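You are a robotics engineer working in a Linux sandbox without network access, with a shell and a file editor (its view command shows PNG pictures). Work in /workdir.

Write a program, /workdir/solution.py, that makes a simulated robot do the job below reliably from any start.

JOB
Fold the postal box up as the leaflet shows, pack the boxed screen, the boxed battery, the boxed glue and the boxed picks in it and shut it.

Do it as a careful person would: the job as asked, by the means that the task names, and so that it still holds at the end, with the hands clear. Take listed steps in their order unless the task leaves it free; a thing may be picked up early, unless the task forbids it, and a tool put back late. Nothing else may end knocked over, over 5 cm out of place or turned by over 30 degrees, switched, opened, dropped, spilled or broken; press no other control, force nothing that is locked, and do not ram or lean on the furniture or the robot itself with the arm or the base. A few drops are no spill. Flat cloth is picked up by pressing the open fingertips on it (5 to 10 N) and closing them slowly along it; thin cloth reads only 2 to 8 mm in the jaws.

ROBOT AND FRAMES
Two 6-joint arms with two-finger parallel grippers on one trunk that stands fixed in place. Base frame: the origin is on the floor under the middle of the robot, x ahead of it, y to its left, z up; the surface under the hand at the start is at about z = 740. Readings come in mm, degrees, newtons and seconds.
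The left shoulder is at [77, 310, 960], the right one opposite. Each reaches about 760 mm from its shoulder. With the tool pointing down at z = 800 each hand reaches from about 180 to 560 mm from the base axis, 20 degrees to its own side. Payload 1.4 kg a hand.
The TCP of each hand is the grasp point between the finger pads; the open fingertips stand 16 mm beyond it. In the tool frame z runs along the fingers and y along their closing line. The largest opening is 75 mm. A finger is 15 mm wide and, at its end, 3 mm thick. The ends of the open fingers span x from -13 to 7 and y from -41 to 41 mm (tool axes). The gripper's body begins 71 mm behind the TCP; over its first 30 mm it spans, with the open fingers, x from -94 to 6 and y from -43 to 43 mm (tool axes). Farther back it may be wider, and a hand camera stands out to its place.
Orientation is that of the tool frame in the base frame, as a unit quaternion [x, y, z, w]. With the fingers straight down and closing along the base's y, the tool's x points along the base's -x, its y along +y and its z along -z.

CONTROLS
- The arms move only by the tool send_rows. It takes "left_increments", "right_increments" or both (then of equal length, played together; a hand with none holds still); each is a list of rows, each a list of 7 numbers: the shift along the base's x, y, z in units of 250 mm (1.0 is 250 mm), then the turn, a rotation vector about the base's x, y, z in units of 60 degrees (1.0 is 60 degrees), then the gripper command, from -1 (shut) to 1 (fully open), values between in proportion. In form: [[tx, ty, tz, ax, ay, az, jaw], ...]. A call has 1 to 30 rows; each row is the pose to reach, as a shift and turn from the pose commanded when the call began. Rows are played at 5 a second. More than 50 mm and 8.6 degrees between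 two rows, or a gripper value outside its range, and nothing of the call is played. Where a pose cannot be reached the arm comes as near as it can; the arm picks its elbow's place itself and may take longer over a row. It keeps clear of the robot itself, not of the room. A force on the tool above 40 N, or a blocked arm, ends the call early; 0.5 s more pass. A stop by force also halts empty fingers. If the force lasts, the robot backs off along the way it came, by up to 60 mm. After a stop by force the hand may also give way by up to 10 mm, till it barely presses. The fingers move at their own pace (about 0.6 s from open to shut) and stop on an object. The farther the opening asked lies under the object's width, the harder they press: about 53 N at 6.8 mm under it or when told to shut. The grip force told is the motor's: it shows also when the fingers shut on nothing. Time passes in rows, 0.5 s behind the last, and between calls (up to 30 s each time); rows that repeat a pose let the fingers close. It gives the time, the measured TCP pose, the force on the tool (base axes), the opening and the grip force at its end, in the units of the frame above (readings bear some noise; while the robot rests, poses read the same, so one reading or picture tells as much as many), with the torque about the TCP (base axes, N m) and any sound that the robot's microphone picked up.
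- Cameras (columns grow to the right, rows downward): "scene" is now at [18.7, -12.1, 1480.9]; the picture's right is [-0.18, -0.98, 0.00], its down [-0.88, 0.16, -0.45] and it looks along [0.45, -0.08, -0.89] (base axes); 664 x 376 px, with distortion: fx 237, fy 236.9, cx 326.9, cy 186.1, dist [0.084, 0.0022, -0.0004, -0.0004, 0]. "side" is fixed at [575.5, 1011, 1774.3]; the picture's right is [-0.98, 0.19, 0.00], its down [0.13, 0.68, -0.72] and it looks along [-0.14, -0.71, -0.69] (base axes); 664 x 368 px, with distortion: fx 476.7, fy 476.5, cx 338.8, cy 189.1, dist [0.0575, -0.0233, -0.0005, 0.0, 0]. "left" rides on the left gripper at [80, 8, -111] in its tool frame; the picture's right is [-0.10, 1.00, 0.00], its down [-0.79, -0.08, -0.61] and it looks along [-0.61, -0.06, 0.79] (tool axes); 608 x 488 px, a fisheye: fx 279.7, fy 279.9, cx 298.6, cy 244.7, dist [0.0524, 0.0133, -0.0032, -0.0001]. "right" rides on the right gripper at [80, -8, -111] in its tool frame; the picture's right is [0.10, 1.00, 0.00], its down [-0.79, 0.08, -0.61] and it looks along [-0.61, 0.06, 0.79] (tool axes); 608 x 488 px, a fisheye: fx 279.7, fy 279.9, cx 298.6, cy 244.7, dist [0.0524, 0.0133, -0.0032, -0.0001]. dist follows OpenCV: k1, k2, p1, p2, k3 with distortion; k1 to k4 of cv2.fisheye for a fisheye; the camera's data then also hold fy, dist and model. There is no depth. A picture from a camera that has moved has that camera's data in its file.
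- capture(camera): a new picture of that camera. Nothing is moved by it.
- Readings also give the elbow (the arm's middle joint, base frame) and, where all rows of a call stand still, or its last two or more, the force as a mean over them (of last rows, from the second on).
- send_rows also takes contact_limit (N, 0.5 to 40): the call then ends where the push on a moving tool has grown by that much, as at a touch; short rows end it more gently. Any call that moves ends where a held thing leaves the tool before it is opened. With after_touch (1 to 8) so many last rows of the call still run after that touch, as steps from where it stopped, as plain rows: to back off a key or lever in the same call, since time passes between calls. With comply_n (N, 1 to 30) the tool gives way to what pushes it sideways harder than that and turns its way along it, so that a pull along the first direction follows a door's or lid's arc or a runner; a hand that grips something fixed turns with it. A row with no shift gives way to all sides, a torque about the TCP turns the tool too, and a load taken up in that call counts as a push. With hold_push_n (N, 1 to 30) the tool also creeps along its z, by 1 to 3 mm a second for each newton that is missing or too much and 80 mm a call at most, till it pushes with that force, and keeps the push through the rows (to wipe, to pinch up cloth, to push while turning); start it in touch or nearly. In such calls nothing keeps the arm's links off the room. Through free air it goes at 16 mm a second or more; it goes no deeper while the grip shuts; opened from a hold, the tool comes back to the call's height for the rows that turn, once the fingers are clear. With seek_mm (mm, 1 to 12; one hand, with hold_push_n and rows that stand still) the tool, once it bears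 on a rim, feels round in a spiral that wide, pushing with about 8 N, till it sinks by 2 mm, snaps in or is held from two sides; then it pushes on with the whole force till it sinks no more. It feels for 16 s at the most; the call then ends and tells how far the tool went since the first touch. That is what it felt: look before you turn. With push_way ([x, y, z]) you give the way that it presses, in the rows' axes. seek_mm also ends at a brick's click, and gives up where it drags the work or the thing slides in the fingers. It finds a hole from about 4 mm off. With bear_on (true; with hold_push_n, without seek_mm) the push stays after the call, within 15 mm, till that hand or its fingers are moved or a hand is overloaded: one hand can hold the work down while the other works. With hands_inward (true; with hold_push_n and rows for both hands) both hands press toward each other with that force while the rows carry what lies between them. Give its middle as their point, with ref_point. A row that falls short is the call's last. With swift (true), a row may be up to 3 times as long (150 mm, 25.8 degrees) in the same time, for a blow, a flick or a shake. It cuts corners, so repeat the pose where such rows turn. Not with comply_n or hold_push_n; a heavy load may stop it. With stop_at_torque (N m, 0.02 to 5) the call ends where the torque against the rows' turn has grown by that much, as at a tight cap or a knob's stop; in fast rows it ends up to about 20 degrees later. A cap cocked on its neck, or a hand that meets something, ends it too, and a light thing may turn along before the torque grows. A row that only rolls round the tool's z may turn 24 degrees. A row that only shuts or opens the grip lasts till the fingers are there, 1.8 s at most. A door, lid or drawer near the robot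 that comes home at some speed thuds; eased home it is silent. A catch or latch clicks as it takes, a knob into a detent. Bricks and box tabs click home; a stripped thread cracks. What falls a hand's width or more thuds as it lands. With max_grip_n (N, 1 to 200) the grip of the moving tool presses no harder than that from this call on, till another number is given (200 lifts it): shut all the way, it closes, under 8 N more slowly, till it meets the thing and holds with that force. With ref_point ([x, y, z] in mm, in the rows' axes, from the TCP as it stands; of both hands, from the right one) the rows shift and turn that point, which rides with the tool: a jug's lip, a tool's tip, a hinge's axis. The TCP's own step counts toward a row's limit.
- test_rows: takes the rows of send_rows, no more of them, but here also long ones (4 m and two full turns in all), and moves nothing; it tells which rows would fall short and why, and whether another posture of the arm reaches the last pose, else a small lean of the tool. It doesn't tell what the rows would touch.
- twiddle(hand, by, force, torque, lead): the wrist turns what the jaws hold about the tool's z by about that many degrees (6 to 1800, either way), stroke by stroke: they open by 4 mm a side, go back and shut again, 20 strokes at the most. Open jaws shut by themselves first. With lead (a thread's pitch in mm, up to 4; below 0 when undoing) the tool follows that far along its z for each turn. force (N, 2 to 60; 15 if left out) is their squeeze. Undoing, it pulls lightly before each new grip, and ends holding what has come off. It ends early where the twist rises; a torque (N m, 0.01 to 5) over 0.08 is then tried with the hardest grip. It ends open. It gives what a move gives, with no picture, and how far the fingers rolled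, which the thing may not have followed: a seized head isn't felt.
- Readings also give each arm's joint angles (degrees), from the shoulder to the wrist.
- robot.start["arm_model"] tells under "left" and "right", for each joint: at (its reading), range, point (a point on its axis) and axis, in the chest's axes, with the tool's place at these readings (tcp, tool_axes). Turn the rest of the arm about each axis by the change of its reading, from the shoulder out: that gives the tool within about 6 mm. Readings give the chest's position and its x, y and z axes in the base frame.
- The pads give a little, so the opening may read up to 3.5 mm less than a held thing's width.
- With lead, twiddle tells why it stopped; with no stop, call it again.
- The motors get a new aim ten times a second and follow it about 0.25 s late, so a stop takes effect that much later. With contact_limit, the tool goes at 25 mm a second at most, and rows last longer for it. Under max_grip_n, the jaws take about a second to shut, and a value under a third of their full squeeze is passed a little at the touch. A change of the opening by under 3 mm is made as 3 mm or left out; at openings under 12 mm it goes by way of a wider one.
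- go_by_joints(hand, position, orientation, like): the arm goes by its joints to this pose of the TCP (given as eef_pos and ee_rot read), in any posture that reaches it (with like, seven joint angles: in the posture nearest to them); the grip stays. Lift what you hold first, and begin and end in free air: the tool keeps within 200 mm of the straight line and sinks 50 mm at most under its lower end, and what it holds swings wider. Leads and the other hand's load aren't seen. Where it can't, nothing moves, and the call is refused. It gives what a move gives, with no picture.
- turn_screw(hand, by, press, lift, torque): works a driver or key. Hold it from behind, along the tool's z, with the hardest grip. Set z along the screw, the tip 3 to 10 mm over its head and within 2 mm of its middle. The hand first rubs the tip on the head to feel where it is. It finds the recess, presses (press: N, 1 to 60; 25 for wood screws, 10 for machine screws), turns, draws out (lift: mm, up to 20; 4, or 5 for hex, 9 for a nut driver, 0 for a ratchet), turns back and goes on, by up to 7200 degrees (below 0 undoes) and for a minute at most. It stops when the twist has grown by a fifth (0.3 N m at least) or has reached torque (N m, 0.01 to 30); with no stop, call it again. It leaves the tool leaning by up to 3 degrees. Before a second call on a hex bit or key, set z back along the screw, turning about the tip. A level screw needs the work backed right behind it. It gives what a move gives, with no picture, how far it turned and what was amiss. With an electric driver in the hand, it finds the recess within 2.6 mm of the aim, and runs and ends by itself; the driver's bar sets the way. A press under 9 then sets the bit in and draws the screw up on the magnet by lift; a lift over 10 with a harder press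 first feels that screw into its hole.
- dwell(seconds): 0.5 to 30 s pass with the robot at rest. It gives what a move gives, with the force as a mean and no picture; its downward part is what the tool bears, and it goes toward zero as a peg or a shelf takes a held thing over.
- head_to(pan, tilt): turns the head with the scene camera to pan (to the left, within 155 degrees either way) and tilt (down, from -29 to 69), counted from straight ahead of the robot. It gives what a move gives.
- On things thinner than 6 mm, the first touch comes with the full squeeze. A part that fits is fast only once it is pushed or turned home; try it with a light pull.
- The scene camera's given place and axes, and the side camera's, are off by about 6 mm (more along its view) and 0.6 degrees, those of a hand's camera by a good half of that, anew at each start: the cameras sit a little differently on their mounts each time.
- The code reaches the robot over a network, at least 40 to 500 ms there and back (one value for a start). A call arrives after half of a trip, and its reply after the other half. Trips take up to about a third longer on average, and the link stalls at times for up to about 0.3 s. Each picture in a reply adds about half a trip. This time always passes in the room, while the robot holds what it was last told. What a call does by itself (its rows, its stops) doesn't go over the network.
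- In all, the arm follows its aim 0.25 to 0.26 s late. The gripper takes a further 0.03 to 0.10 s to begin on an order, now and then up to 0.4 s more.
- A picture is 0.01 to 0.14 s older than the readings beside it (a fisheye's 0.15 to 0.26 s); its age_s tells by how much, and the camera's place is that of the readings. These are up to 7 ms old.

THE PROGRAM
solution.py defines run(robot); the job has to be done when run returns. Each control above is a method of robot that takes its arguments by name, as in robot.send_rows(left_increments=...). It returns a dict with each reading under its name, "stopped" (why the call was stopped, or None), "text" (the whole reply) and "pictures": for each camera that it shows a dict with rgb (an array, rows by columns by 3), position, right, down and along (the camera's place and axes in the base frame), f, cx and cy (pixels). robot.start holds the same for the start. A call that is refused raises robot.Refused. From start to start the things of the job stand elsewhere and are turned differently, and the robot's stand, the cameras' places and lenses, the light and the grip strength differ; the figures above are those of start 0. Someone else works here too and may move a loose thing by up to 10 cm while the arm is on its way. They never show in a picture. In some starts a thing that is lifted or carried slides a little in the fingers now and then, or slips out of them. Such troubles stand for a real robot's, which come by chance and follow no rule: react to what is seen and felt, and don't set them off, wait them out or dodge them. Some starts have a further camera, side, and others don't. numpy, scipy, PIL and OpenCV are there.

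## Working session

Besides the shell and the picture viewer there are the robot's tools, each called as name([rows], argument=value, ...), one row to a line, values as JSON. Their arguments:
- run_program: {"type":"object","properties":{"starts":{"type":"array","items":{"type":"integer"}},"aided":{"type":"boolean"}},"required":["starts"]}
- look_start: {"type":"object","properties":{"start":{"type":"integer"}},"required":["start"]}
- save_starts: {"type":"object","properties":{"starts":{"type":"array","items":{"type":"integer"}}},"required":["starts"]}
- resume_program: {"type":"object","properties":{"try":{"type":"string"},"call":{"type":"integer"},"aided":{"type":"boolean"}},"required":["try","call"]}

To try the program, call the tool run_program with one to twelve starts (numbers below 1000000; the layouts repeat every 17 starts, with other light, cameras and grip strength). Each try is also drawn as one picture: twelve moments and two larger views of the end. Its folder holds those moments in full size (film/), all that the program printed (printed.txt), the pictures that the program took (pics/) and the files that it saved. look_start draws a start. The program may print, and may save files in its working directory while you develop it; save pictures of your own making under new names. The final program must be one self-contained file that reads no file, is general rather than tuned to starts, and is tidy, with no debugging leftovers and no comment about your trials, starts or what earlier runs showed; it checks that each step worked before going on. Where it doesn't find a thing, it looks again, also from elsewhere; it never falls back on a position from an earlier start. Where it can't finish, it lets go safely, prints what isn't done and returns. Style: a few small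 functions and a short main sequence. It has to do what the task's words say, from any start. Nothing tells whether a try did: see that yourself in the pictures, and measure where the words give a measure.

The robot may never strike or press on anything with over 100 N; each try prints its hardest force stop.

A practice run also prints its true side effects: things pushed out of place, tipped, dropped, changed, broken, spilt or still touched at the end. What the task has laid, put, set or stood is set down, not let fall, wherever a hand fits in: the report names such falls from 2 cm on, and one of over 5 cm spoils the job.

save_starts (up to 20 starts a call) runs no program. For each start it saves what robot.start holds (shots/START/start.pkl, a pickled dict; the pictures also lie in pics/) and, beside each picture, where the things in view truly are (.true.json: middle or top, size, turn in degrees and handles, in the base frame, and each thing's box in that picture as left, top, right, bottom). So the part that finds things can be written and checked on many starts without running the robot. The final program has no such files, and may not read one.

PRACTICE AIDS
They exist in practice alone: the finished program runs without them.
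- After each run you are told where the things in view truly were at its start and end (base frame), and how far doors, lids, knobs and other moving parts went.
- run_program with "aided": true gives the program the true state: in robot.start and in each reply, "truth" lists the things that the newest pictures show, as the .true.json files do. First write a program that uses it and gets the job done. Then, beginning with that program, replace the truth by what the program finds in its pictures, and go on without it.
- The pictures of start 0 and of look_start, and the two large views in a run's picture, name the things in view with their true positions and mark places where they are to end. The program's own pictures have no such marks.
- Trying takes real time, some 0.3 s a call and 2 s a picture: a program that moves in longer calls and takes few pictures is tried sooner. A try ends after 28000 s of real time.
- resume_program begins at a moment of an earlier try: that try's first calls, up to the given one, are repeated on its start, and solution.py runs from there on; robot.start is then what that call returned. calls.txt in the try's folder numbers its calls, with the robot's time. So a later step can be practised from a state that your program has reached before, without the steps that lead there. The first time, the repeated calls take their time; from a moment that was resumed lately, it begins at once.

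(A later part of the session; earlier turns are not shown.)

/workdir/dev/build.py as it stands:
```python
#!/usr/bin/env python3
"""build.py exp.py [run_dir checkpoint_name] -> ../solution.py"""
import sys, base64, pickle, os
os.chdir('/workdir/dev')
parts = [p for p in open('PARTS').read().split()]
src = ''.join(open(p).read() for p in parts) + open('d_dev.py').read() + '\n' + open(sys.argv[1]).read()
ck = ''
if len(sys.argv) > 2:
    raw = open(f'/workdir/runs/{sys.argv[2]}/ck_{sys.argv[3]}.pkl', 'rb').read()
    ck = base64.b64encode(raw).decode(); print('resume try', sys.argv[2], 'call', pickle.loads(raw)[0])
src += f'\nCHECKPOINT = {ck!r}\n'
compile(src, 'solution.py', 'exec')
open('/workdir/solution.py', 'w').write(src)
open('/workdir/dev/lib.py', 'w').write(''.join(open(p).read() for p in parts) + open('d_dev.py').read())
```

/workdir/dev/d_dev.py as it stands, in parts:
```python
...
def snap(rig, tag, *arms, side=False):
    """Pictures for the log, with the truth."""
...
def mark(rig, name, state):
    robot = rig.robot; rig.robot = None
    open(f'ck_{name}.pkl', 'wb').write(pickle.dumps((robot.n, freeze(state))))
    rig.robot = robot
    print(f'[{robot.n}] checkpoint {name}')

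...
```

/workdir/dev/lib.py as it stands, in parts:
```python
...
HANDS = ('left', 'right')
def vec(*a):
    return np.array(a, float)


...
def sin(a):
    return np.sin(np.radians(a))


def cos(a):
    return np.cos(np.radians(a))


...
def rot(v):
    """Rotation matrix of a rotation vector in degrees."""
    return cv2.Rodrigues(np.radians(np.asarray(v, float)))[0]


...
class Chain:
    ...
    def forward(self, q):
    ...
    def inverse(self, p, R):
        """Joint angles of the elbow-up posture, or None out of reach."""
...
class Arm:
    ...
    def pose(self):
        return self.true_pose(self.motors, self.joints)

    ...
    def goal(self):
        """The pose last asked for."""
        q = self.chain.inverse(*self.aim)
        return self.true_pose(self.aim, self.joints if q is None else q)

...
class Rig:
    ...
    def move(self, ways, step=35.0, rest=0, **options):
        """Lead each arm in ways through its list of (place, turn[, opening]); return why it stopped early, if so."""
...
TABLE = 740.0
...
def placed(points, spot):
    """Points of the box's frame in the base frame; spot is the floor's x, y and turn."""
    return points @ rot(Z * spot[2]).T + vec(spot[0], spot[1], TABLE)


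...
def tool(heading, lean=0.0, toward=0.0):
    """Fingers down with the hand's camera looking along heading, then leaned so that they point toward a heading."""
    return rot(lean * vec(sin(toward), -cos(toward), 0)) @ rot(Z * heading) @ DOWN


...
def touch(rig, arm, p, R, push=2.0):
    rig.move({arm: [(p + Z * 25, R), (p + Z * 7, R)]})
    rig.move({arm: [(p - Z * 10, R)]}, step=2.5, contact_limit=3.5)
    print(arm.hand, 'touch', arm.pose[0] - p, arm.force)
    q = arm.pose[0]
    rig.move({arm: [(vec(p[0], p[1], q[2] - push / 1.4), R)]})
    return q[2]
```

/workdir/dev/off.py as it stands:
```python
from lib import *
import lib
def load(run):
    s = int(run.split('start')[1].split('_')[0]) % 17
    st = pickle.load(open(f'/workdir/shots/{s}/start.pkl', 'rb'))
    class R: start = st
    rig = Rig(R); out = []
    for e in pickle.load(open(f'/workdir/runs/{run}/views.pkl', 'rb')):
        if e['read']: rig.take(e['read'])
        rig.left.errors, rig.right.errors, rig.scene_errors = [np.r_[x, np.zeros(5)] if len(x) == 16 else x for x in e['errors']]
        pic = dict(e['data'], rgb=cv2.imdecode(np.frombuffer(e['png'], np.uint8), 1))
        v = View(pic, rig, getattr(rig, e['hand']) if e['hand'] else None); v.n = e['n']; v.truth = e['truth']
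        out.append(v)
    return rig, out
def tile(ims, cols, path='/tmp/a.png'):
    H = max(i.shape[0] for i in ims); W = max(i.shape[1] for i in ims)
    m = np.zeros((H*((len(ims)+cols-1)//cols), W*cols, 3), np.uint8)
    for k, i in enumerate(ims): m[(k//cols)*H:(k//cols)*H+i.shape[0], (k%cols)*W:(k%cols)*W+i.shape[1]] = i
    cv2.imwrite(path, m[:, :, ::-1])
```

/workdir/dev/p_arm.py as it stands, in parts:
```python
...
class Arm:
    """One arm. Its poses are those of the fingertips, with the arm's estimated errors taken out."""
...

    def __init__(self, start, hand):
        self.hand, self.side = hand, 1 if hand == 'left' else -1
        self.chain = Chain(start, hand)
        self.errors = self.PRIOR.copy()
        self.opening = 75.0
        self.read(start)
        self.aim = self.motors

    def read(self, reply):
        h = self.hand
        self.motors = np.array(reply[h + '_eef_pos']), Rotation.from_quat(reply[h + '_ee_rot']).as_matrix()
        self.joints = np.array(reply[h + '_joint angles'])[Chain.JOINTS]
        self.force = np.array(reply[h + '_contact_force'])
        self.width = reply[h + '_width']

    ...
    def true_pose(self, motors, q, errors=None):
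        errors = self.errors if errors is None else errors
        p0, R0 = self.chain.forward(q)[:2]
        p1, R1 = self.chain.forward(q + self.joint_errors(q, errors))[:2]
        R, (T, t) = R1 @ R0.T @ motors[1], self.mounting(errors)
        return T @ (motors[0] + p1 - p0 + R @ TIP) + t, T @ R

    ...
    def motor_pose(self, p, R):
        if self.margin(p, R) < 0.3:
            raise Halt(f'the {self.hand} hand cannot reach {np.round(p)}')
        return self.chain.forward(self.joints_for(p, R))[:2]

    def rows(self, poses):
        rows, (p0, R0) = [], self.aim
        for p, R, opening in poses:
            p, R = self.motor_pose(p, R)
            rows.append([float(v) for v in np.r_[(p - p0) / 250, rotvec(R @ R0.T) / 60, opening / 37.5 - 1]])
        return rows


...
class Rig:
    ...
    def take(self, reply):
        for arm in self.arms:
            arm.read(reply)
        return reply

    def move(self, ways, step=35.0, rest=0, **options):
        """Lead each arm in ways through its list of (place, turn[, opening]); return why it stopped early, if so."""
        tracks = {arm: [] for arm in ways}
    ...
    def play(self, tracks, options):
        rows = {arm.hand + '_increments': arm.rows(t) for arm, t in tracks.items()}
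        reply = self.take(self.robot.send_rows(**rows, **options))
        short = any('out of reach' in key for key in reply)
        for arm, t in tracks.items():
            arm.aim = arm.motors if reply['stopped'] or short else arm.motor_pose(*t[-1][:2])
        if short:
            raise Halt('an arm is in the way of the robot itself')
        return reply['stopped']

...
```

View /workdir/start0/pics/000_scene.png

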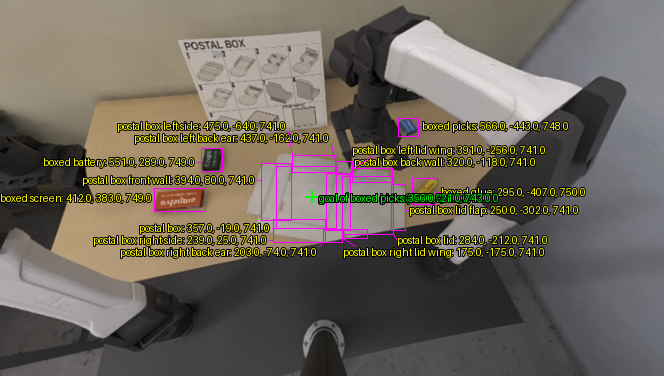

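View /workdir/start0/pics/000_side.png

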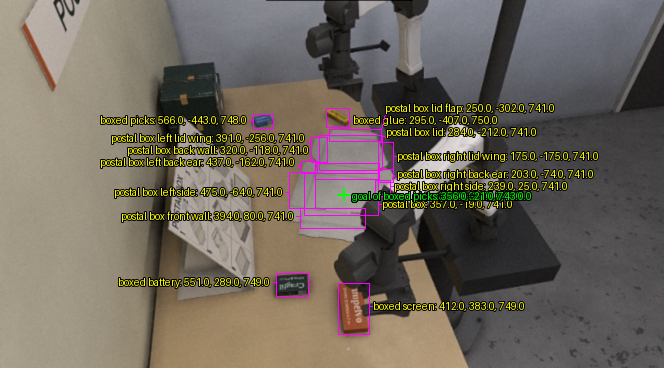

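```bash
cd /workdir && ls runs/008_start3 runs/008_start3/film shots/3 shots/3/pics; cat runs/008_start3/log.txt | cut -c1-200; cat shots/3/pics/000_scene.true.json | head -c 5000
```

```text
runs/008_start3:
calls.txt
ck_cal.pkl
ck_ready.pkl
film
film.png
log.txt
pics
printed.txt
solution.py
views.pkl

runs/008_start3/film:
00_0s.png
01_13s.png
02_29s.png
03_44s.png
04_60s.png
05_76s.png
06_104s.png
07_117s.png
08_133s.png
09_150s.png
10_198s.png
11_200s.png

shots/3:
pics
start.pkl

shots/3/pics:
000_left.json
000_left.png
000_left.true.json
000_right.json
000_right.png
000_right.true.json
000_scene.json
000_scene.png
000_scene.true.json
000_side.json
000_side.png
000_side.true.json
blank 0.8441996 [ 405.4    9.8 -177.9] (array([ 387.1,    7.5, -177.2]), array([0.2, 0.6, 0.6, 1.2, 0.9, 0.7, 0.7, 0.5, 0.6, 0.7, 0.4, 0.5, 1.2, 1. , 1. , 0.5, 0.5])) 
 [-1.1  0.1  0.1  3.8 -1.2 -0.7  0.1  0.   0.6  0.6 -0.4  0.7 -4.5 -0.1  0.2 -0.1  9.3  1.9 -4.8  0.  -1. ] 
 [ 0.5 -0.2  0.5 -1.7 -0.6  1.3  0.   0.   0.5  0.6 -1.2 -0.9  1.7 -0.1 -0.1 -0.  -3.8 -0.3 -1.4 -0.2 -1.2] 
 [-6.5 -1.9 -5.4 -0.3  0.6  0.5]
[37] checkpoint cal
   [40] stopped: stopped in row 6 (right hand): the force
   [40] stopped in row 6 (right hand) the force on the tool changed by as much as was asked; the commanded pose now lies on the row's line, as far along as the tool got
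right touch [-0.4 -2.2  2.1] [-1.5 -1.1  2.4]
   [43] stopped: stopped in row 6 (left hand): the force 
   [43] stopped in row 6 (left hand) the force on the tool changed by as much as was asked; the commanded pose now lies on the row's line, as far along as the tool got
left touch [-0.4  1.2 -0.6] [ 0.2 -0.2  1.7]
[44] checkpoint ready
152 -1 [-2.5  0.9  0.8] [-0.2  0.6  0.2] [0.  0.2 3.1] [46] lift: box [392.0, 3.0, 741.0] -178 t0 
149 -1 [-1.8  0.3  0.8] [-0.4  0.7  0. ] [ 0.8 -0.8  3.1] [48] lift: box [392.0, 3.0, 741.0] -178 t0 
147 0 [-2.1  0.8  0.7] [-1.3  0.5  0.1] [ 0.  -0.1  2.6] [50] lift: box [392.0, 3.0, 741.0] -178 t0 
146 3 [-2.8  1.8 -1.2] [-0.6  0.3 -1.6] [ 0.9 -1.3  1.1] [52] lift: box [392.0, 3.0, 741.0] -178 t0 
143 9 [-1.8  0.2 -1.1] [-1.  -0.5 -0.1] [ 0.8 -0.7  2.6] [54] lift: box [392.0, 3.0, 741.0] -178 t0 
138 17 [-1.3 -0.2 -1.9] [-1.2 -0.5 -1.1] [ 0.2 -0.6  2.4] [56] lift: box [392.0, 3.0, 741.0] -178 t0 
125 30 [-1.6  0.4 -0.9] [-0.2 -0.3 -1.2] [-0.1 -0.3  1.9] [58] lift: box [392.0, 3.0, 741.0] -178 t0 
108 38 [-0.8  0.5  0.6] [-0.9  0.1  0.6] [0.4 0.  3.1] [60] lift: box [392.0, 3.0, 741.0] -178 t0 
101 38 [-0.2  0.9  1.1] [0.  0.4 1.2] [0.2 0.1 2.6] [62] in: box [392.0, 3.0, 741.0] -178 t0 
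[64] out: box [392.0, 3.0, 741.0] -178 t0 
90 36 [-0.9 -0.1  0.6] [-0.8  0.8 -0.7] [-0.2 -0.5  1.4] [66] in: box [392.0, 3.0, 741.0] -178 t0 
[68] out: box [392.0, 3.0, 741.0] -178 t0 
80 32 [ 0.6 -0.4  0.9] [-1.3  0.8  0.3] [0.1 0.6 2.1] [70] in: box [392.0, 3.0, 741.0] -178 t0 
[72] out: box [392.0, 3.0, 741.0] -178 t0 
72 25 [ 0.  -0.3  0.4] [-1.5  0.   1.3] [-0.3 -0.5  3. ] [74] in: box [392.0, 3.0, 741.0] -178 t0 
[76] out: box [392.0, 3.0, 741.0] -178 t0 
[78] wait: box [392.0, 3.0, 741.0] -178 t0 
[80] wait: box [392.0, 3.0, 741.0] -178 t0 
[82] wait: box [392.0, 4.0, 741.0] -178 t0 
[84] end: box [392.0, 4.0, 741.0] -178 t0 
{"time_s": 0.0, "things": [{"name": "postal box", "centre": [392.0, 3.0, 741.0], "size": [203.0, 163.0, 3.0], "yaw": -178.0, "tilt": 0, "foot_top_z": [740.0, 743.0], "box": [311, 153, 364, 213]}, {"name": "boxed screen", "centre": [368.0, 476.0, 749.0], "size": [59.0, 132.0, 18.0], "yaw": -108.0, "tilt": 0, "foot_top_z": [740.0, 758.0], "box": [167, 152, 212, 194]}, {"name": "postal box inside", "top": [392.0, 1.0, 743.0], "size": [176.0, 126.0], "yaw": -178.0}, {"name": "boxed battery", "centre": [463.0, 255.0, 749.0], "size": [52.0, 82.0, 18.0], "yaw": -101.0, "tilt": 0, "foot_top_z": [740.0, 758.0], "box": [253, 141, 278, 167]}, {"name": "boxed glue", "centre": [468.0, -470.0, 750.0], "size": [24.0, 100.0, 20.0], "yaw": 94.0, "tilt": 0, "foot_top_z": [740.0, 760.0], "box": [481, 156, 501, 188]}, {"name": "boxed picks", "centre": [319.0, -384.0, 748.0], "size": [45.0, 62.0, 17.0], "yaw": 47.0, "tilt": 0, "foot_top_z": [740.0, 757.0], "box": [453, 201, 482, 227]}, {"name": "postal box right back ear", "centre": [270.0, -106.0, 741.0], "handles": [[275.0, -127.0, 741.0]], "moves": "turns", "axis": [-1.0, -0.03, 0.0], "pivot": [268.0, -79.0, 741.0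], "now": 0.0, "shut_open": [90.0, 0.0], "box": [363, 213, 382, 227]}, {"name": "postal box right lid wing", "centre": [283.0, -210.0, 741.0], "handles": [[270.0, -222.0, 741.0]], "moves": "turns", "axis": [-0.03, 1.0, 0.0], "pivot": [302.0, -206.0, 741.0], "now": 0.0, "shut_open": [90.0, 0.0], "box": [381, 212, 429, 228]}, {"name": "postal box back wall", "centre": [395.0, -103.0, 741.0], "moves": "turns", "axis": [-1.0, -0.03, 0.0], "pivot": [394.0, -78.0, 741.0], "now": -0.0, "shut_open": [90.0, 0.0], "box": [363, 156, 380, 213]}, {"name": "postal box lid", "centre": [399.0, -203.0, 741.0], "moves": "turns", "axis": [-1.0, -0.03, 0.0], "pivot": [396.0, -126.0, 741.0], "now": 0.0, "shut_open": [90.0, 0.0], "box": [378, 157, 432, 216]}, {"name": "postal box right side", "centre": [266.0, -1.0, 741.0], "moves": "turns", "axis": [-0.03, 1.0, 0.0], "pivot": [290.0, 0.0, 741.0], "now": 0.0, "shut_open": [90.0, 0.0], "box": [310, 208, 363, 227]}, {"name": "postal box lid flap", "centre": [402.0, -299.0, 741.0], "handles": [[402.0, -311.0, 741.0]], "moves": "turns", "axis": [-1.0, -0.03, 0.0], "pivot": [401.0, -279.0, 741.0], "now": 0.0, "shut_open": [90.0, 0.0], "box": [425, 161, 445, 214]}, {"name": "postal box left lid wing", "centre": [514.0, -202.0, 741.0], "handles": [[528.0, -213.0, 741.0]], "moves": "turns", "axis": [0.03, -1.0, 0.0], "pivot": [496.0, -200.0, 741.0], "now": 0.0, "shut_open": [90.0, 0.0], "box": [381, 148, 423, 160]}, {"name": "postal box left back ear", "centre": [521.0, -98.0, 741.0], "handles": [[512.0, -118.0, 741.0]], "moves": "turns", "axis": [-1.0, -0.03, 0.0], "pivot": [520.0, -71.0, 741.0], "now": 0.0, "shut_open": [90.0, 0.0], "box": [363, 144, 380, 156]}, {"name": "postal box right front ear", "centre": [262.0, 106.0, 741.0], "handles": [[266.0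, 129.0, 741.0]], "moves": "turns", "axis": [1.0, 0.03, 0.0], "pivot": [263.0, 77.0, 741.0], "now": -0.0, "shut_open": [90.0, 0.0], "box": [290, 208, 311, 223]}, {"name": "postal box left side", "centre": [517.0, 7.0, 741.0], "moves": "turns", "axis": [0.03, -1.0, 0.0], "pivot": [493.0, 7.0, 741.0], "now": 0.0, "shut_open": [90.0, 0.0], "box": [317, 141, 364, 155]}]}
```

```bash
cd /workdir/dev && cat > e4.py <<'EOF'
def main(robot, state):
    rig, spot = state; rig.robot = robot
    L, Rr = rig.arms
    D = []
    for arm, p, R in ((L, vec(400, 350, 740), tool(-60, 10, -30)), (Rr, vec(440, -385, 740), tool(60, 25, 70))):
        rig.move({arm: [(vec(300, 280 * arm.side, 900), tool(-45 * arm.side), 0), (p + Z * 40, R)]})
        touch(rig, arm, p, R, 1)
        for d, r in (((0, 0, -3), 0), ((0, 0, -6), 0), ((12, 0, -6), 0), ((-12, 0, -6), 0), ((0, 12, -6), 0), ((0, -12, -6), 0), ((0, 0, -7), 4), ((0, 0, -7), -4), ((0, 0, -6), 0)):
            rig.move({arm: [(p + d, rot(Z * r) @ R)]}, rest=4)
            rep = robot.last
            F = rep.get(arm.hand + '_mean force', arm.force)
            D.append((arm.hand, arm.chain.inverse(*arm.aim), arm.chain.inverse(*arm.motors), F, rep[arm.hand + '_wrist_torque']))
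            print(d, r, F, rep[arm.hand + '_wrist_torque'], arm.pose[0] - arm.goal[0], D[-1][2] - D[-1][1])
        other = Rr if arm is L else L
        print('before', arm.force)
        for k in range(2):
            rig.move({other: [(other.goal[0] + Z * 10, other.goal[1])]}, rest=3); print('other moved', arm.force, arm.pose[0] - arm.goal[0])
        rig.move({arm: [(p + Z * 40, R)]}); print('up', arm.pose[0] - arm.goal[0])
    pickle.dump(D, open('D.pkl', 'wb'))
EOF
python3 build.py e4.py 008_start3 cal
```

```text
resume try 008_start3 call 37
```

resume_program(try="008_start3", call=37)

```text
start 3: the program ran to its end; ended at 146 s after 32 calls; force stops 0; side effects: none; picture: runs/010_start3/film.png
truly, at the start (base frame, mm): postal box middle [392.0, 3.0, 741.0], turned -178.0 degrees; boxed screen middle [368.0, 476.0, 749.0], turned -108.0 degrees; postal box inside top [392.0, 1.0, 743.0], turned -178.0 degrees; boxed battery middle [463.0, 255.0, 749.0], turned -101.0 degrees; boxed glue middle [468.0, -470.0, 750.0], turned 94.0 degrees; boxed picks middle [319.0, -384.0, 748.0], turned 47.0 degrees; postal box right back ear middle [270.0, -106.0, 741.0], turned to 0.0 degrees (shut 90.0, open 0.0); postal box right lid wing middle [283.0, -210.0, 741.0], turned to 0.0 degrees (shut 90.0, open 0.0); postal box back wall middle [395.0, -103.0, 741.0], turned to -0.0 degrees (shut 90.0, open 0.0); postal box lid middle [399.0, -203.0, 741.0], turned to 0.0 degrees (shut 90.0, open 0.0); postal box right side middle [266.0, -1.0, 741.0], turned to 0.0 degrees (shut 90.0, open 0.0); postal box lid flap middle [402.0, -299.0, 741.0], turned to 0.0 degrees (shut 90.0, open 0.0); postal box left lid wing middle [514.0,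 -202.0, 741.0], turned to 0.0 degrees (shut 90.0, open 0.0); postal box left back ear middle [521.0, -98.0, 741.0], turned to 0.0 degrees (shut 90.0, open 0.0); postal box right front ear middle [262.0, 106.0, 741.0], turned to -0.0 degrees (shut 90.0, open 0.0); postal box left side middle [517.0, 7.0, 741.0], turned to 0.0 degrees (shut 90.0, open 0.0)
truly, at the end (base frame, mm): postal box middle [392.0, 3.0, 741.0], turned -178.0 degrees; boxed screen middle [368.0, 476.0, 749.0], turned -108.0 degrees; postal box inside top [392.0, 1.0, 743.0], turned -178.0 degrees; boxed battery middle [463.0, 255.0, 749.0], turned -101.0 degrees; boxed glue middle [468.0, -470.0, 750.0], turned 94.0 degrees; boxed picks middle [319.0, -384.0, 748.0], turned 47.0 degrees; postal box lid flap middle [402.0, -299.0, 741.0], turned to 0.0 degrees (shut 90.0, open 0.0); postal box inner wall middle [386.0, 163.0, 741.0], turned to 0.0 degrees (shut 90.0, open 0.0); postal box lid middle [399.0, -203.0, 741.0], turned to 0.0 degrees (shut 90.0, open 0.0); postal box left lid wing middle [514.0, -202.0, 741.0], turned to 0.0 degrees (shut 90.0, open 0.0); postal box wall top middle [387.0, 136.0, 741.0], turned to -0.0 degrees (shut 90.0, open 0.0); postal box right lid wing middle [283.0, -210.0, 741.0], turned to 0.0 degrees (shut 90.0, open 0.0); postal box front wall middle [388.0, 109.0, 741.0], turned to -0.0 degrees (shut 90.0, open 0.0); postal box left front ear middle [513.0, 115.0, 741.0], turned to -0.0 degrees (shut 90.0, open 0.0); postal box right front ear middle [262.0, 106.0, 741.0], turned to -0.0 degrees (shut 90.0, open 0.0); postal box back wall middle [395.0, -103.0, 741.0], turned to -0.0 degrees (shut 90.0, open 0.0)
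truly, parts that move: postal box right back ear turns from 90 (shut) to 0 (open) degrees: 0 at the start, 0 to 0 on the way, 0 at the end; postal box right lid wing turns from 90 (shut) to 0 (open) degrees: 0 at the start, 0 to 0 on the way, 0 at the end; postal box back wall turns from 90 (shut) to 0 (open) degrees: -0 at the start, -0 to -0 on the way, -0 at the end; postal box lid turns from 90 (shut) to 0 (open) degrees: 0 at the start, 0 to 0 on the way, 0 at the end; postal box right side turns from 90 (shut) to 0 (open) degrees: 0 at the start, 0 to 0 on the way, 0 at the end; postal box lid flap turns from 90 (shut) to 0 (open) degrees: 0 at the start, 0 to 0 on the way, 0 at the end; postal box left lid wing turns from 90 (shut) to 0 (open) degrees: 0 at the start, 0 to 0 on the way, 0 at the end; postal box left back ear turns from 90 (shut) to 0 (open) degrees: 0 at the start, 0 to 0 on the way, 0 at the end
```

```bash
cd /workdir/dev && ./lg
```

```text
010_start3
   [40] stopped: stopped in row 5 (left hand): the force 
left touch [-0.1  0.5  0.1] [ 0.5 -0.2  1.6]
(0, 0, -3) 0 [-0.02, -0.33, 10.19] [0.01, 0.07, 0.01] [-0.4  0.9  2.3] [-0.  -0.5  0.2  0.2  0.2 -0.2]
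(0, 0, -6) 0 [-2.69, -1.23, 16.03] [0.02, 0.12, 0.02] [-0.4  1.4  4.4] [-0.1 -0.8 -0.1  0.9  0.2 -0.2]
(12, 0, -6) 0 [-4.21, -1.1, 17.34] [0.02, 0.12, -0.02] [-11.8   1.4   4. ] [-0.1 -0.9  0.1  3.1  0.5  0. ]
(-12, 0, -6) 0 [0.43, -1.08, 14.8] [0.01, 0.11, 0.05] [10.4  1.9  4.7] [ 0.1 -0.7  0.1 -1.9  0.5 -0. ]
(0, 12, -6) 0 [-2.48, -4.17, 19.04] [-0.02, 0.08, -0.01] [-1.2 -8.   4.3] [ 0.2 -1.1  0.3  0.8 -1.9  0.5]
(0, -12, -6) 0 [-1.75, 2.77, 9.8] [0.05, 0.05, -0.03] [-0.3 10.9  4.8] [-0.2 -0.8  0.3  0.2  3.  -0.6]
(0, 0, -7) 4 [-1.65, -2.26, 16.99] [0.03, 0.1, -0.04] [-0.7  2.6  5.4] [ 0.3 -1.2  0.5  0.3  1.4 -0.4]
(0, 0, -7) -4 [-2.07, -1.9, 16.93] [0.01, 0.09, 0.05] [-1.1  2.1  5.3] [ 0.  -0.9 -0.1  1.1  0.8  0.5]
(0, 0, -6) 0 [-2.16, -0.88, 14.48] [0.02, 0.11, -0.01] [-0.7  1.7  4.5] [ 0.  -0.7 -0.2  1.1  0.6 -0.6]
before [-2.1 -0.4 15.4]
other moved [-1.8 -1.5 16.3] [-0.7  1.7  4.5]
other moved [-1.8 -1.2 15.6] [-0.7  1.9  4.5]
up [-1.3  0.4 -1.7]
   [56] stopped: stopped in row 4 (right hand): the force
right touch [-0.8 -1.7  4.2] [-0.3  0.   2.4]
(0, 0, -3) 0 [-3.15, -1.73, 13.5] [-0.06, -0.01, 0.04] [-0.8 -0.5  5.8] [-0.  -0.8 -0.2  1.2  0.2 -0.1]
(0, 0, -6) 0 [-3.29, -1.73, 18.89] [-0.04, 0.0, 0.04] [-0.9 -0.6  8.2] [-0.  -0.9 -0.7  2.1  0.2 -0.1]
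(12, 0, -6) 0 [-4.89, -3.75, 20.37] [-0.04, 0.01, -0.01] [-12.1  -0.2   7.8] [-0.2 -0.8 -0.7  4.3  0.7  0.3]
(-12, 0, -6) 0 [0.27, -1.94, 17.84] [-0.03, -0.03, -0.03] [10.  -1.   8.4] [-0.1 -0.9 -0.6 -0.4 -0.8  0. ]
(0, 12, -6) 0 [-2.73, -6.03, 21.07] [-0.08, 0.02, 0.0] [ -1.  -11.1   7.8] [-0.5 -1.3 -0.2  1.2  2.2 -0.5]
(0, -12, -6) 0 [-0.71, 0.73, 14.54] [-0.01, 0.02, -0.01] [-1.9  7.4  8.7] [-0.2 -1.  -0.1  1.9 -2.4  0.3]
(0, 0, -7) 4 [-2.63, -3.3, 20.29] [-0.01, -0.02, -0.06] [-1.2 -0.3  9.3] [-0.6 -0.9 -0.7  2.1 -1.   0.4]
(0, 0, -7) -4 [-1.66, -3.34, 20.77] [0.0, -0.02, 0.04] [-0.5 -0.4  9.4] [-0.4 -0.9 -1.   2.5 -0.6 -0.2]
(0, 0, -6) 0 [-2.96, -2.81, 19.53] [0.01, 0.02, -0.05] [-0.7 -0.3  8.2] [-0.2 -0.8 -0.8  1.9 -0.3  0.9]
before [-3.5 -2.5 19.5]
other moved [-2.7 -2.5 19.4] [-0.7 -0.3  8.2]
other moved [-3.4 -2.3 19.9] [-0.7 -0.3  8.2]
up [ 0.9 -1.3 -2.4]
```

```bash
cd /workdir/dev && cat > kp0.py <<'EOF'
from off import *
rig,_ = load('010_start3')
D = pickle.load(open('../runs/010_start3/D.pkl','rb'))
for h in HANDS:
    arm = getattr(rig,h); T=[];E=[]
    for hand,qc,q,F,M in D:
        if hand!=h: continue
        p,R,pts,ax = arm.chain.forward(q)
        tau = (np.cross((p-pts)/1000, F)*ax).sum(1) + ax@np.array(M)
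        T.append(tau);E.append(np.radians(q-qc))
    T=np.array(T);E=np.array(E)
    np.set_printoptions(precision=2)
    print(T); print((T*E).sum(0)/(E*E).sum(0))
EOF
python3 kp0.py
```

```text
[[ 0.1  -3.27 -1.94 -0.25  0.23 -0.05]
 [ 0.27 -4.59 -1.87  0.28  0.29  0.04]
 [ 0.2  -4.73 -1.39  0.78  0.38  0.08]
 [ 0.34 -4.79 -3.06 -0.6   0.24 -0.07]
 [ 1.32 -5.6  -2.47  0.17 -0.29  0.07]
 [-1.01 -2.82 -1.16  0.13  0.87 -0.11]
 [ 0.74 -5.11 -2.5  -0.02  0.19 -0.06]
 [ 0.5  -5.02 -2.32  0.08  0.21  0.05]
 [ 0.21 -4.2  -1.8   0.2   0.31 -0.01]]
[ 169.96  293.4  -251.92   14.07   14.7     6.56]
[[-0.91 -4.47 -1.56  0.75  0.11  0.1 ]
 [-0.92 -6.4  -2.47  0.89 -0.05  0.14]
 [-1.89 -6.77 -2.29  1.34  0.36  0.25]
 [-0.73 -6.73 -3.77 -0.16 -0.25  0.01]
 [-2.52 -7.55 -3.64  0.38  0.72  0.05]
 [ 0.19 -5.11 -2.26  0.51 -0.58  0.14]
 [-1.55 -7.16 -3.13  0.73  0.03  0.19]
 [-1.37 -7.52 -3.69  0.32 -0.03  0.04]
 [-1.39 -6.74 -2.82  0.78  0.02  0.2 ]]
[229.54 403.6  243.21  18.01  14.69  13.11]
```

```bash
cd /workdir/dev && python3 - <<'EOF'
s = open('p_arm.py').read()
s = s.replace('''    def rows(self, poses):''', '''    def pressing(self, p, R, force):
        """The pose to ask for so that the soft joints press with a force at a pose."""
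        q = self.chain.inverse(*self.motor_pose(p, R))
        points, axes = self.chain.forward(q)[2:]
        q = q + np.degrees((np.cross((p - points) / 1000, force) * axes).sum(1) / self.STIFFNESS)
        return self.true_pose(self.chain.forward(q)[:2], q)

    def rows(self, poses):''')
s = s.replace('''
    def __init__(self, start, hand):
        self.hand, self.side''', '''    STIFFNESS = vec(200, 320, 250, 15, 15, 10)

    def __init__(self, start, hand):
        self.hand, self.side''')
open('p_arm.py','w').write(s)
s = open('d_dev.py').read()
s += '''

def land(rig, arm, p, R, push):
    """Set the fingertips down near p and press; return the height found."""
    rig.move({arm: [(p + Z * 25, R), (p + Z * 6, R)]}, rest=1)
    free = arm.force[2]
    off = p + Z * 6 - arm.pose[0]; off[2] = 0
    rig.move({arm: [(p + off - Z * 10, R)]}, step=2.5, contact_limit=4)
    z = arm.pose[0][2]
    rig.move({arm: [arm.pressing(vec(*(p + off)[:2], z - 1), R, -Z * push)]}, rest=1)
    print(arm.hand, 'land', arm.pose[0] - p, 'free', free, arm.force)
    return arm.pose[0][2]
'''
open('d_dev.py','w').write(s)
EOF
cat > e5.py <<'EOF'
def main(robot, state):
    rig, spot = state; rig.robot = robot
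    L, Rr = rig.arms
    B = lambda *p: placed(vec(*p), spot)
    D = lambda *p: rot(Z * spot[2]) @ vec(*p)
    Rh = tool(60, 20, 110)
    Rl = tool(-90, 5, 0)
    v = -50
    rig.move({L: [(vec(300, 250, 900), tool(-45), 0), (B(150, v, 40), Rl)], Rr: [(vec(330, -250, 900), tool(45), 0), (B(-40, 40, 50), Rh)]})
    land(rig, Rr, B(-40, 40, 3), Rh, 12)
    z = land(rig, L, B(156, v, 0), Rl, 2) - TABLE
    mark(rig, 'ready', (rig, spot, z))
    N = 5
    rig.move({L: [L.pressing(B(151.5, v, z), Rl, D(-N, 0, -2))]}, step=8)
    print(L.pose[0] - B(151.5, v, z), L.force); snap(rig, 'edge', L)
    for th in (3, 6, 10, 20, 30, 45, 60):
        p = B(102.8 + 48.7 * cos(th), v, z + 48.7 * sin(th))
        n = N * min(1, (70 - th) / 50)
        rig.move({L: [L.pressing(p, Rl, D(-n * cos(th), 0, -n * sin(th)))]}, step=4)
        print(th, L.pose[0] - p, L.force, Rr.force, end=' ')
        snap(rig, 'lift', L)
    for u, h in ((101, 38), (90, 36), (80, 32), (70, 25), (60, 18)):
        rig.move({L: [(B(u, v, h), Rl)]}, step=8)
        print(u, h, L.pose[0] - L.goal[0], L.force, Rr.force, end=' ')
        snap(rig, 'in', L)
        rig.move({L: [(B(101, v, 38), Rl), (B(150, v, 38), Rl)]}, step=10)
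        snap(rig, 'out', L)
    for t in (2, 10, 30):
        robot.dwell(seconds=t); snap(rig, 'wait', L)
    snap(rig, 'end', None, side=True)
EOF
python3 build.py e5.py 008_start3 cal
```

```text
resume try 008_start3 call 37
```

resume_program(try="008_start3", call=37)

```text
start 3: the program ran to its end; ended at 197 s after 51 calls; force stops 0; side effects: kit box is still touched; picture: runs/011_start3/film.png
truly, at the start (base frame, mm): postal box middle [392.0, 3.0, 741.0], turned -178.0 degrees; boxed screen middle [368.0, 476.0, 749.0], turned -108.0 degrees; postal box inside top [392.0, 1.0, 743.0], turned -178.0 degrees; boxed battery middle [463.0, 255.0, 749.0], turned -101.0 degrees; boxed glue middle [468.0, -470.0, 750.0], turned 94.0 degrees; boxed picks middle [319.0, -384.0, 748.0], turned 47.0 degrees; postal box right back ear middle [270.0, -106.0, 741.0], turned to 0.0 degrees (shut 90.0, open 0.0); postal box right lid wing middle [283.0, -210.0, 741.0], turned to 0.0 degrees (shut 90.0, open 0.0); postal box back wall middle [395.0, -103.0, 741.0], turned to -0.0 degrees (shut 90.0, open 0.0); postal box lid middle [399.0, -203.0, 741.0], turned to 0.0 degrees (shut 90.0, open 0.0); postal box right side middle [266.0, -1.0, 741.0], turned to 0.0 degrees (shut 90.0, open 0.0); postal box lid flap middle [402.0, -299.0, 741.0], turned to 0.0 degrees (shut 90.0, open 0.0); postal box left lid wing middle [514.0, -202.0, 741.0], turned to 0.0 degrees (shut 90.0, open 0.0); postal box left back ear middle [521.0, -98.0, 741.0], turned to 0.0 degrees (shut 90.0, open 0.0); postal box right front ear middle [262.0, 106.0, 741.0], turned to -0.0 degrees (shut 90.0, open 0.0); postal box left side middle [517.0, 7.0, 741.0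], turned to 0.0 degrees (shut 90.0, open 0.0)
truly, at the end (base frame, mm): postal box middle [394.0, 4.0, 741.0], turned -179.0 degrees; boxed screen middle [368.0, 476.0, 749.0], turned -108.0 degrees; postal box inside top [394.0, 3.0, 743.0], turned -179.0 degrees; boxed battery middle [463.0, 255.0, 749.0], turned -101.0 degrees; boxed glue middle [468.0, -470.0, 750.0], turned 94.0 degrees; boxed picks middle [319.0, -384.0, 748.0], turned 47.0 degrees; postal box back wall middle [396.0, -101.0, 741.0], turned to 0.0 degrees (shut 90.0, open 0.0); postal box right side middle [269.0, 3.0, 741.0], turned to 0.0 degrees (shut 90.0, open 0.0); postal box right front ear middle [268.0, 110.0, 742.0], turned to -0.0 degrees (shut 90.0, open 0.0); postal box left side middle [520.0, 6.0, 742.0], turned to 0.0 degrees (shut 90.0, open 0.0); postal box left back ear middle [521.0, -99.0, 742.0], turned to 0.0 degrees (shut 90.0, open 0.0); postal box front wall middle [393.0, 110.0, 741.0], turned to -0.0 degrees (shut 90.0, open 0.0); postal box lid middle [397.0, -202.0, 741.0], turned to -0.0 degrees (shut 90.0, open 0.0); postal box right back ear middle [270.0, -102.0, 742.0], turned to 0.0 degrees (shut 90.0, open 0.0); postal box left front ear middle [519.0, 113.0, 742.0], turned to -0.0 degrees (shut 90.0, open 0.0); postal box left lid wing middle [512.0, -204.0, 742.0], turned to 0.0 degrees (shut 90.0, open 0.0)
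truly, parts that move: postal box right back ear turns from 90 (shut) to 0 (open) degrees: 0 at the start, 0 to 0 on the way, 0 at the end; postal box right lid wing turns from 90 (shut) to 0 (open) degrees: 0 at the start, 0 to 0 on the way, 0 at the end; postal box back wall turns from 90 (shut) to 0 (open) degrees: -0 at the start, -0 to -0 on the way, 0 at the end; postal box lid turns from 90 (shut) to 0 (open) degrees: 0 at the start, 0 to 0 on the way, -0 at the end; postal box right side turns from 90 (shut) to 0 (open) degrees: 0 at the start, 0 to 0 on the way, 0 at the end; postal box lid flap turns from 90 (shut) to 0 (open) degrees: 0 at the start, 0 to 0 on the way, 0 at the end; postal box left lid wing turns from 90 (shut) to 0 (open) degrees: 0 at the start, 0 to 0 on the way, 0 at the end; postal box left back ear turns from 90 (shut) to 0 (open) degrees: 0 at the start, 0 to 0 on the way, 0 at the end
```

```bash
cd /workdir/dev && ./lg
```

```text
011_start3
   [40] stopped: stopped in row 6 (right hand): the force
right land [-0.2 -2.4  0. ] free 1.1 [ 1.2 -0.3 14.3]
   [43] stopped: stopped in row 6 (left hand): the force 
left land [-0.7  0.2 -0.9] free 0.6 [0.3 1.3 5.2]
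[44] checkpoint ready
[4.6 1.9 0.5] [-4.   1.   0.5]
[46] edge: 
3 [ 6.3  1.8 -0.1] [-2.2 -0.5 -0.7] [ 0.5 -0.5  2.8] [48] lift: 
6 [11.2  0.1  0.2] [ 0.  -0.3 -0.6] [1.2 0.1 3.4] [50] lift: 
10 [12.9 -2.   0.6] [ 0.3  0.4 -0.6] [ 0.7 -0.2  2.5] [52] lift: 
20 [13.2 -3.1 -0.1] [ 0.9 -0.4 -0.7] [ 1.2 -0.8  2.9] [54] lift: 
30 [ 9.7 -2.2 -0.2] [ 0.1 -0.1  0.3] [ 0.8 -0.1  3.9] [56] lift: 
45 [ 4.  -0.1 -1.2] [ 1.1 -0.3 -0.2] [0.8 0.  2.7] [58] lift: 
60 [ 0.2  0.9 -1.9] [ 0.   0.1 -0.4] [0.6 0.2 2.7] [60] lift: 
101 38 [0.6 1.  0.5] [-1.2  0.5 -0.3] [-0.3 -0.3  2.7] [62] in: 
[64] out: 
90 36 [-0.7  0.1  0.2] [-0.9  1.   1.1] [0.4 0.3 3.5] [66] in: 
[68] out: 
80 32 [0.5 0.2 0.2] [-1.4  2.1  0.9] [-0.8  0.   3.5] [70] in: 
[72] out: 
70 25 [ 0.3 -0.5  0.5] [ 0.1 -0.5 -0.7] [ 0.1 -0.6  2.5] [74] in: 
[76] out: 
60 18 [ 0.9 -0.1  0.6] [-0.9  0.7 -0.5] [-0.8 -0.2  2.6] [78] in: 
[80] out: 
[82] wait: 
[84] wait: 
[86] wait: 
[88] end: 
```

```bash
cd /workdir/dev && python3 vw.py . 4 2.2 220,150,380,290 46 48 50 52
```

```text
4 (308, 1408, 3)
```

View /tmp/a.png

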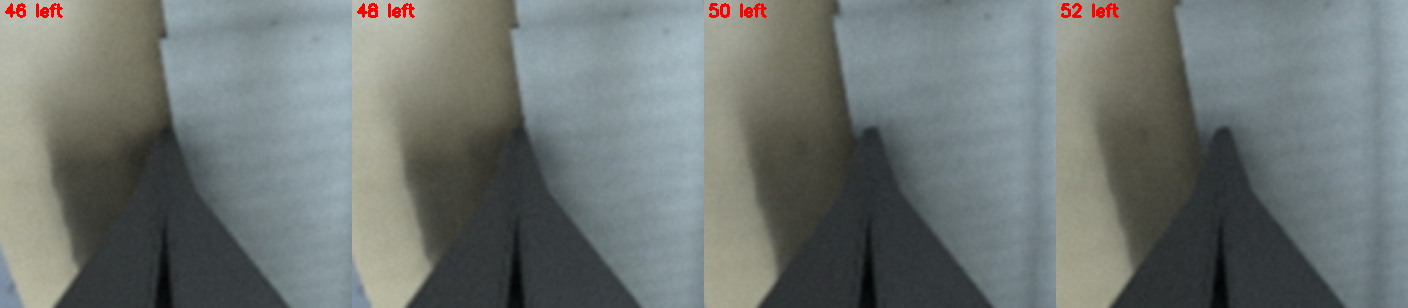

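```bash
cd /workdir/dev && python3 - <<'EOF'
s = open('p_arm.py').read()
s = s.replace('''        for arm, t in tracks.items():
            arm.aim = arm.motors if reply['stopped'] or short else arm.motor_pose(*t[-1][:2])
''', '''        for arm in self.arms:
            if reply['stopped'] or short:
                arm.aim = arm.motors
            elif arm in tracks:
                arm.aim = arm.motor_pose(*tracks[arm][-1][:2])
''')
open('p_arm.py','w').write(s)
EOF
cat > e6.py <<'EOF'
def main(robot, state):
    rig, spot = state; rig.robot = robot
    L, Rr = rig.arms
    B = lambda *p: placed(vec(*p), spot)
    D = lambda *p: rot(Z * spot[2]) @ vec(*p)
    Rh = tool(60, 20, 110)
    v = -50
    rig.move({L: [(vec(300, 250, 900), tool(-45), 0), (B(150, v, 40), tool(-90))], Rr: [(vec(330, -250, 900), tool(45), 0), (B(-40, 40, 50), Rh)]})
    zh = land(rig, Rr, B(-40, 40, 3), Rh, 12) - TABLE
    for name, lean, opening, N in (('pad', 15, 45, 8), ('back', 22, 0, 8), ('pad', 25, 30, 12)):
        Rl = tool(-90, lean, 0)
        f = Rl[:, 1] * np.sign(Rl[0, 1]) * opening / 2
        rig.move({L: [(B(156, v, 30) + f, Rl, opening)]}, rest=3)
        z = land(rig, L, B(156, v, 0) + f, Rl, 2) - TABLE - f[2]
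        rig.move({Rr: [Rr.pressing(B(-40, 40, zh), Rh, -Z * 25)]})
        rig.move({L: [L.pressing(B(151, v, z) + f, Rl, D(-N, 0, -3))]}, step=8)
        print(name, L.pose[0] - f - B(151, v, z), L.force); snap(rig, 'edge', L)
        for th in (2, 4, 7, 10, 20, 30):
            p = B(102.3 + 48.7 * cos(th), v, z + 48.7 * sin(th)) + f
            n = N * min(1, (70 - th) / 50)
            rig.move({L: [L.pressing(p, Rl, D(-n * cos(th), 0, -n * sin(th)))]}, step=4)
            print(th, L.pose[0] - p, L.force, Rr.force, end=' ')
            seen = snap(rig, 'lift', L)
            if th >= 10 and L.force[0] > -1.5: break
        else:
            mark(rig, 'lifted', (rig, spot, z)); break
    snap(rig, 'end', None, side=True)
EOF
python3 build.py e6.py 008_start3 cal
```

```text
resume try 008_start3 call 37
```

resume_program(try="008_start3", call=37, aided=true)

```text
start 3: the program ran to its end; ended at 114 s after 22 calls; force stops 0; side effects: kit box is still touched; picture: runs/012_start3/film.png
truly, at the start (base frame, mm): postal box middle [392.0, 3.0, 741.0], turned -178.0 degrees; boxed screen middle [368.0, 476.0, 749.0], turned -108.0 degrees; postal box inside top [392.0, 1.0, 743.0], turned -178.0 degrees; boxed battery middle [463.0, 255.0, 749.0], turned -101.0 degrees; boxed glue middle [468.0, -470.0, 750.0], turned 94.0 degrees; boxed picks middle [319.0, -384.0, 748.0], turned 47.0 degrees; postal box right back ear middle [270.0, -106.0, 741.0], turned to 0.0 degrees (shut 90.0, open 0.0); postal box right lid wing middle [283.0, -210.0, 741.0], turned to 0.0 degrees (shut 90.0, open 0.0); postal box back wall middle [395.0, -103.0, 741.0], turned to -0.0 degrees (shut 90.0, open 0.0); postal box lid middle [399.0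, -203.0, 741.0], turned to 0.0 degrees (shut 90.0, open 0.0); postal box right side middle [266.0, -1.0, 741.0], turned to 0.0 degrees (shut 90.0, open 0.0); postal box lid flap middle [402.0, -299.0, 741.0], turned to 0.0 degrees (shut 90.0, open 0.0); postal box left lid wing middle [514.0, -202.0, 741.0], turned to 0.0 degrees (shut 90.0, open 0.0); postal box left back ear middle [521.0, -98.0, 741.0], turned to 0.0 degrees (shut 90.0, open 0.0); postal box right front ear middle [262.0, 106.0, 741.0], turned to -0.0 degrees (shut 90.0, open 0.0); postal box left side middle [517.0, 7.0, 741.0], turned to 0.0 degrees (shut 90.0, open 0.0)
truly, at the end (base frame, mm): postal box middle [392.0, 3.0, 741.0], turned -178.0 degrees; boxed screen middle [368.0, 476.0, 749.0], turned -108.0 degrees; postal box inside top [392.0, 2.0, 743.0], turned -178.0 degrees; boxed battery middle [463.0, 255.0, 749.0], turned -101.0 degrees; boxed glue middle [468.0, -470.0, 750.0], turned 94.0 degrees; boxed picks middle [319.0, -384.0, 748.0], turned 47.0 degrees; postal box right side middle [266.0, -1.0, 742.0], turned to 0.4 degrees (shut 90.0, open 0.0); postal box back wall middle [395.0, -102.0, 741.0], turned to 0.0 degrees (shut 90.0, open 0.0); postal box right front ear middle [263.0, 107.0, 742.0], turned to 0.0 degrees (shut 90.0, open 0.0); postal box left side middle [518.0, 7.0, 741.0], turned to 0.0 degrees (shut 90.0, open 0.0); postal box left back ear middle [521.0, -98.0, 741.0], turned to 0.0 degrees (shut 90.0, open 0.0); postal box front wall middle [389.0, 109.0, 742.0], turned to -0.0 degrees (shut 90.0, open 0.0); postal box right back ear middle [270.0, -106.0, 742.0], turned to 0.0 degrees (shut 90.0, open 0.0); postal box lid middle [399.0, -203.0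, 742.0], turned to -0.0 degrees (shut 90.0, open 0.0); postal box wall top middle [388.0, 136.0, 742.0], turned to -0.0 degrees (shut 90.0, open 0.0); postal box left front ear middle [514.0, 115.0, 742.0], turned to -0.0 degrees (shut 90.0, open 0.0)
truly, parts that move: postal box right back ear turns from 90 (shut) to 0 (open) degrees: 0 at the start, 0 to 0 on the way, 0 at the end; postal box right lid wing turns from 90 (shut) to 0 (open) degrees: 0 at the start, 0 to 0 on the way, 0 at the end; postal box back wall turns from 90 (shut) to 0 (open) degrees: -0 at the start, -0 to -0 on the way, 0 at the end; postal box lid turns from 90 (shut) to 0 (open) degrees: 0 at the start, 0 to 0 on the way, -0 at the end; postal box right side turns from 90 (shut) to 0 (open) degrees: 0 at the start, 0 to 5.6 on the way, 0.4 at the end; postal box lid flap turns from 90 (shut) to 0 (open) degrees: 0 at the start, 0 to 0 on the way, 0 at the end; postal box left lid wing turns from 90 (shut) to 0 (open) degrees: 0 at the start, 0 to 0 on the way, 0 at the end; postal box left back ear turns from 90 (shut) to 0 (open) degrees: 0 at the start, 0 to 0 on the way, 0 at the end
```

```bash
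cd /workdir/dev && ./lg
```

```text
012_start3
   [40] stopped: stopped in row 5 (right hand): the force
right land [-0.3 -2.6 -0.3] free 0.4 [-1.2 -0.9 14.2]
   [44] stopped: stopped in row 5 (left hand): the force 
left land [-0.7  1.2 -0.7] free 0.3 [-0.1 -0.5 10.2]
pad [5.3 1.3 1.8] [-6.8 -1.6  6.8]
[48] edge: box [392.0, 3.0, 741.0] -178 t0 
2 [5.5 1.  0.8] [-6.3  0.1 -0.9] [ 1.5  0.6 28.2] [50] lift: box [392.0, 3.0, 741.0] -178 t0 
4 [ 5.6  1.  -0.1] [-5.2 -0.6 -1.2] [ 1.9 -0.8 28.3] [52] lift: box [392.0, 3.0, 741.0] -178 t0 Sr=1
7 [ 5.3  0.8 -0.9] [-4.3  1.  -1.3] [ 0.5 -0.1 28.9] [54] lift: box [392.0, 3.0, 741.0] -178 t0 Sr=3
10 [ 5.2  1.1 -1.1] [-4.4 -1.  -2.2] [ 2.  -0.1 28.1] [56] lift: box [392.0, 3.0, 741.0] -178 t0 Sr=6
20 [16.6 -2.4  2.1] [ 0.5  0.6 -0.5] [ 0.1  0.1 28.1] [58] lift: box [392.0, 3.0, 741.0] -178 t0 
   [59] left hand out of reach, approached as far as the arm can row 2 (row 2: the arm would meet the robot's body; short by 23.0 mm and 1.0 degrees)
Traceback (most recent call last):
  File "solution.py", line 572, in run
    main(tap, thaw(state))
    ~~~~^^^^^^^^^^^^^^^^^^
  File "solution.py", line 611, in main
    rig.move({L: [(B(156, v, 30) + f, Rl, opening)]}, rest=3)
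    ~~~~~~~~^^^^^^^^^^^^^^^^^^^^^^^^^^^^^^^^^^^^^^^^^^^^^^^^^
  File "solution.py", line 230, in move
    stopped = self.play({arm: t[k:k + size] for arm, t in tracks.items()}, options)
  File "solution.py", line 245, in play
    raise Halt('an arm is in the way of the robot itself')
<run_path>.Halt: an arm is in the way of the robot itself
```

```bash
cd /workdir/dev && cat > e7.py <<'EOF'
def main(robot, state):
    rig, spot = state; rig.robot = robot
    L, Rr = rig.arms
    B = lambda *p: placed(vec(*p), spot)
    D = lambda *p: rot(Z * spot[2]) @ vec(*p)
    Rh = tool(60, 20, 110)
    v = -50
    rig.move({L: [(vec(300, 250, 900), tool(-45), 0), (B(150, v, 40), tool(-90))], Rr: [(vec(330, -250, 900), tool(45), 0), (B(-40, 40, 50), Rh)]})
    zh = land(rig, Rr, B(-40, 40, 3), Rh, 12) - TABLE
    lean, opening, N = 15, 45, 13
    Rl = tool(-90, lean, 0)
    f = Rl[:, 1] * np.sign(Rl[0, 1]) * opening / 2
    rig.move({L: [(B(156, v, 30) + f, Rl, opening)]}, rest=3)
    z = land(rig, L, B(154, v, 0) + f, Rl, 2) - TABLE - f[2]
    rig.move({Rr: [Rr.pressing(B(-40, 40, zh), Rh, -Z * 25)]})
    mark(rig, 'ready', (rig, spot, z))
    rig.move({L: [L.pressing(B(146, v, z) + f, Rl, D(-N, 0, -3))]}, step=8)
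    print(L.pose[0] - f - B(146, v, z), L.force); snap(rig, 'edge', L)
    def at(th):
        p = B(97.3 + 48.7 * cos(th), v, z + 48.7 * sin(th)) + f
        n = N * np.clip((80 - th) / 40, 0, 1)
        return p, L.pressing(p, Rl, D(-n * cos(th) - 2 * sin(th), 0, -n * sin(th) + 2 * cos(th)))
    for ths in ((3, 6, 9, 12), (16, 20), (25, 30), (37, 45), (52, 60)):
        rig.move({L: [at(th)[1] for th in ths]}, step=8)
        print(ths[-1], L.pose[0] - at(ths[-1])[0], L.force, Rr.force, end=' ')
        seen = snap(rig, 'lift', L)
    mark(rig, 'lifted', (rig, spot, z))
    rig.move({L: [(B(150, v, 45) + f, Rl)]}, step=8)
    snap(rig, 'end', L, None, side=True)
EOF
python3 build.py e7.py 008_start3 cal
```

```text
resume try 008_start3 call 37
```

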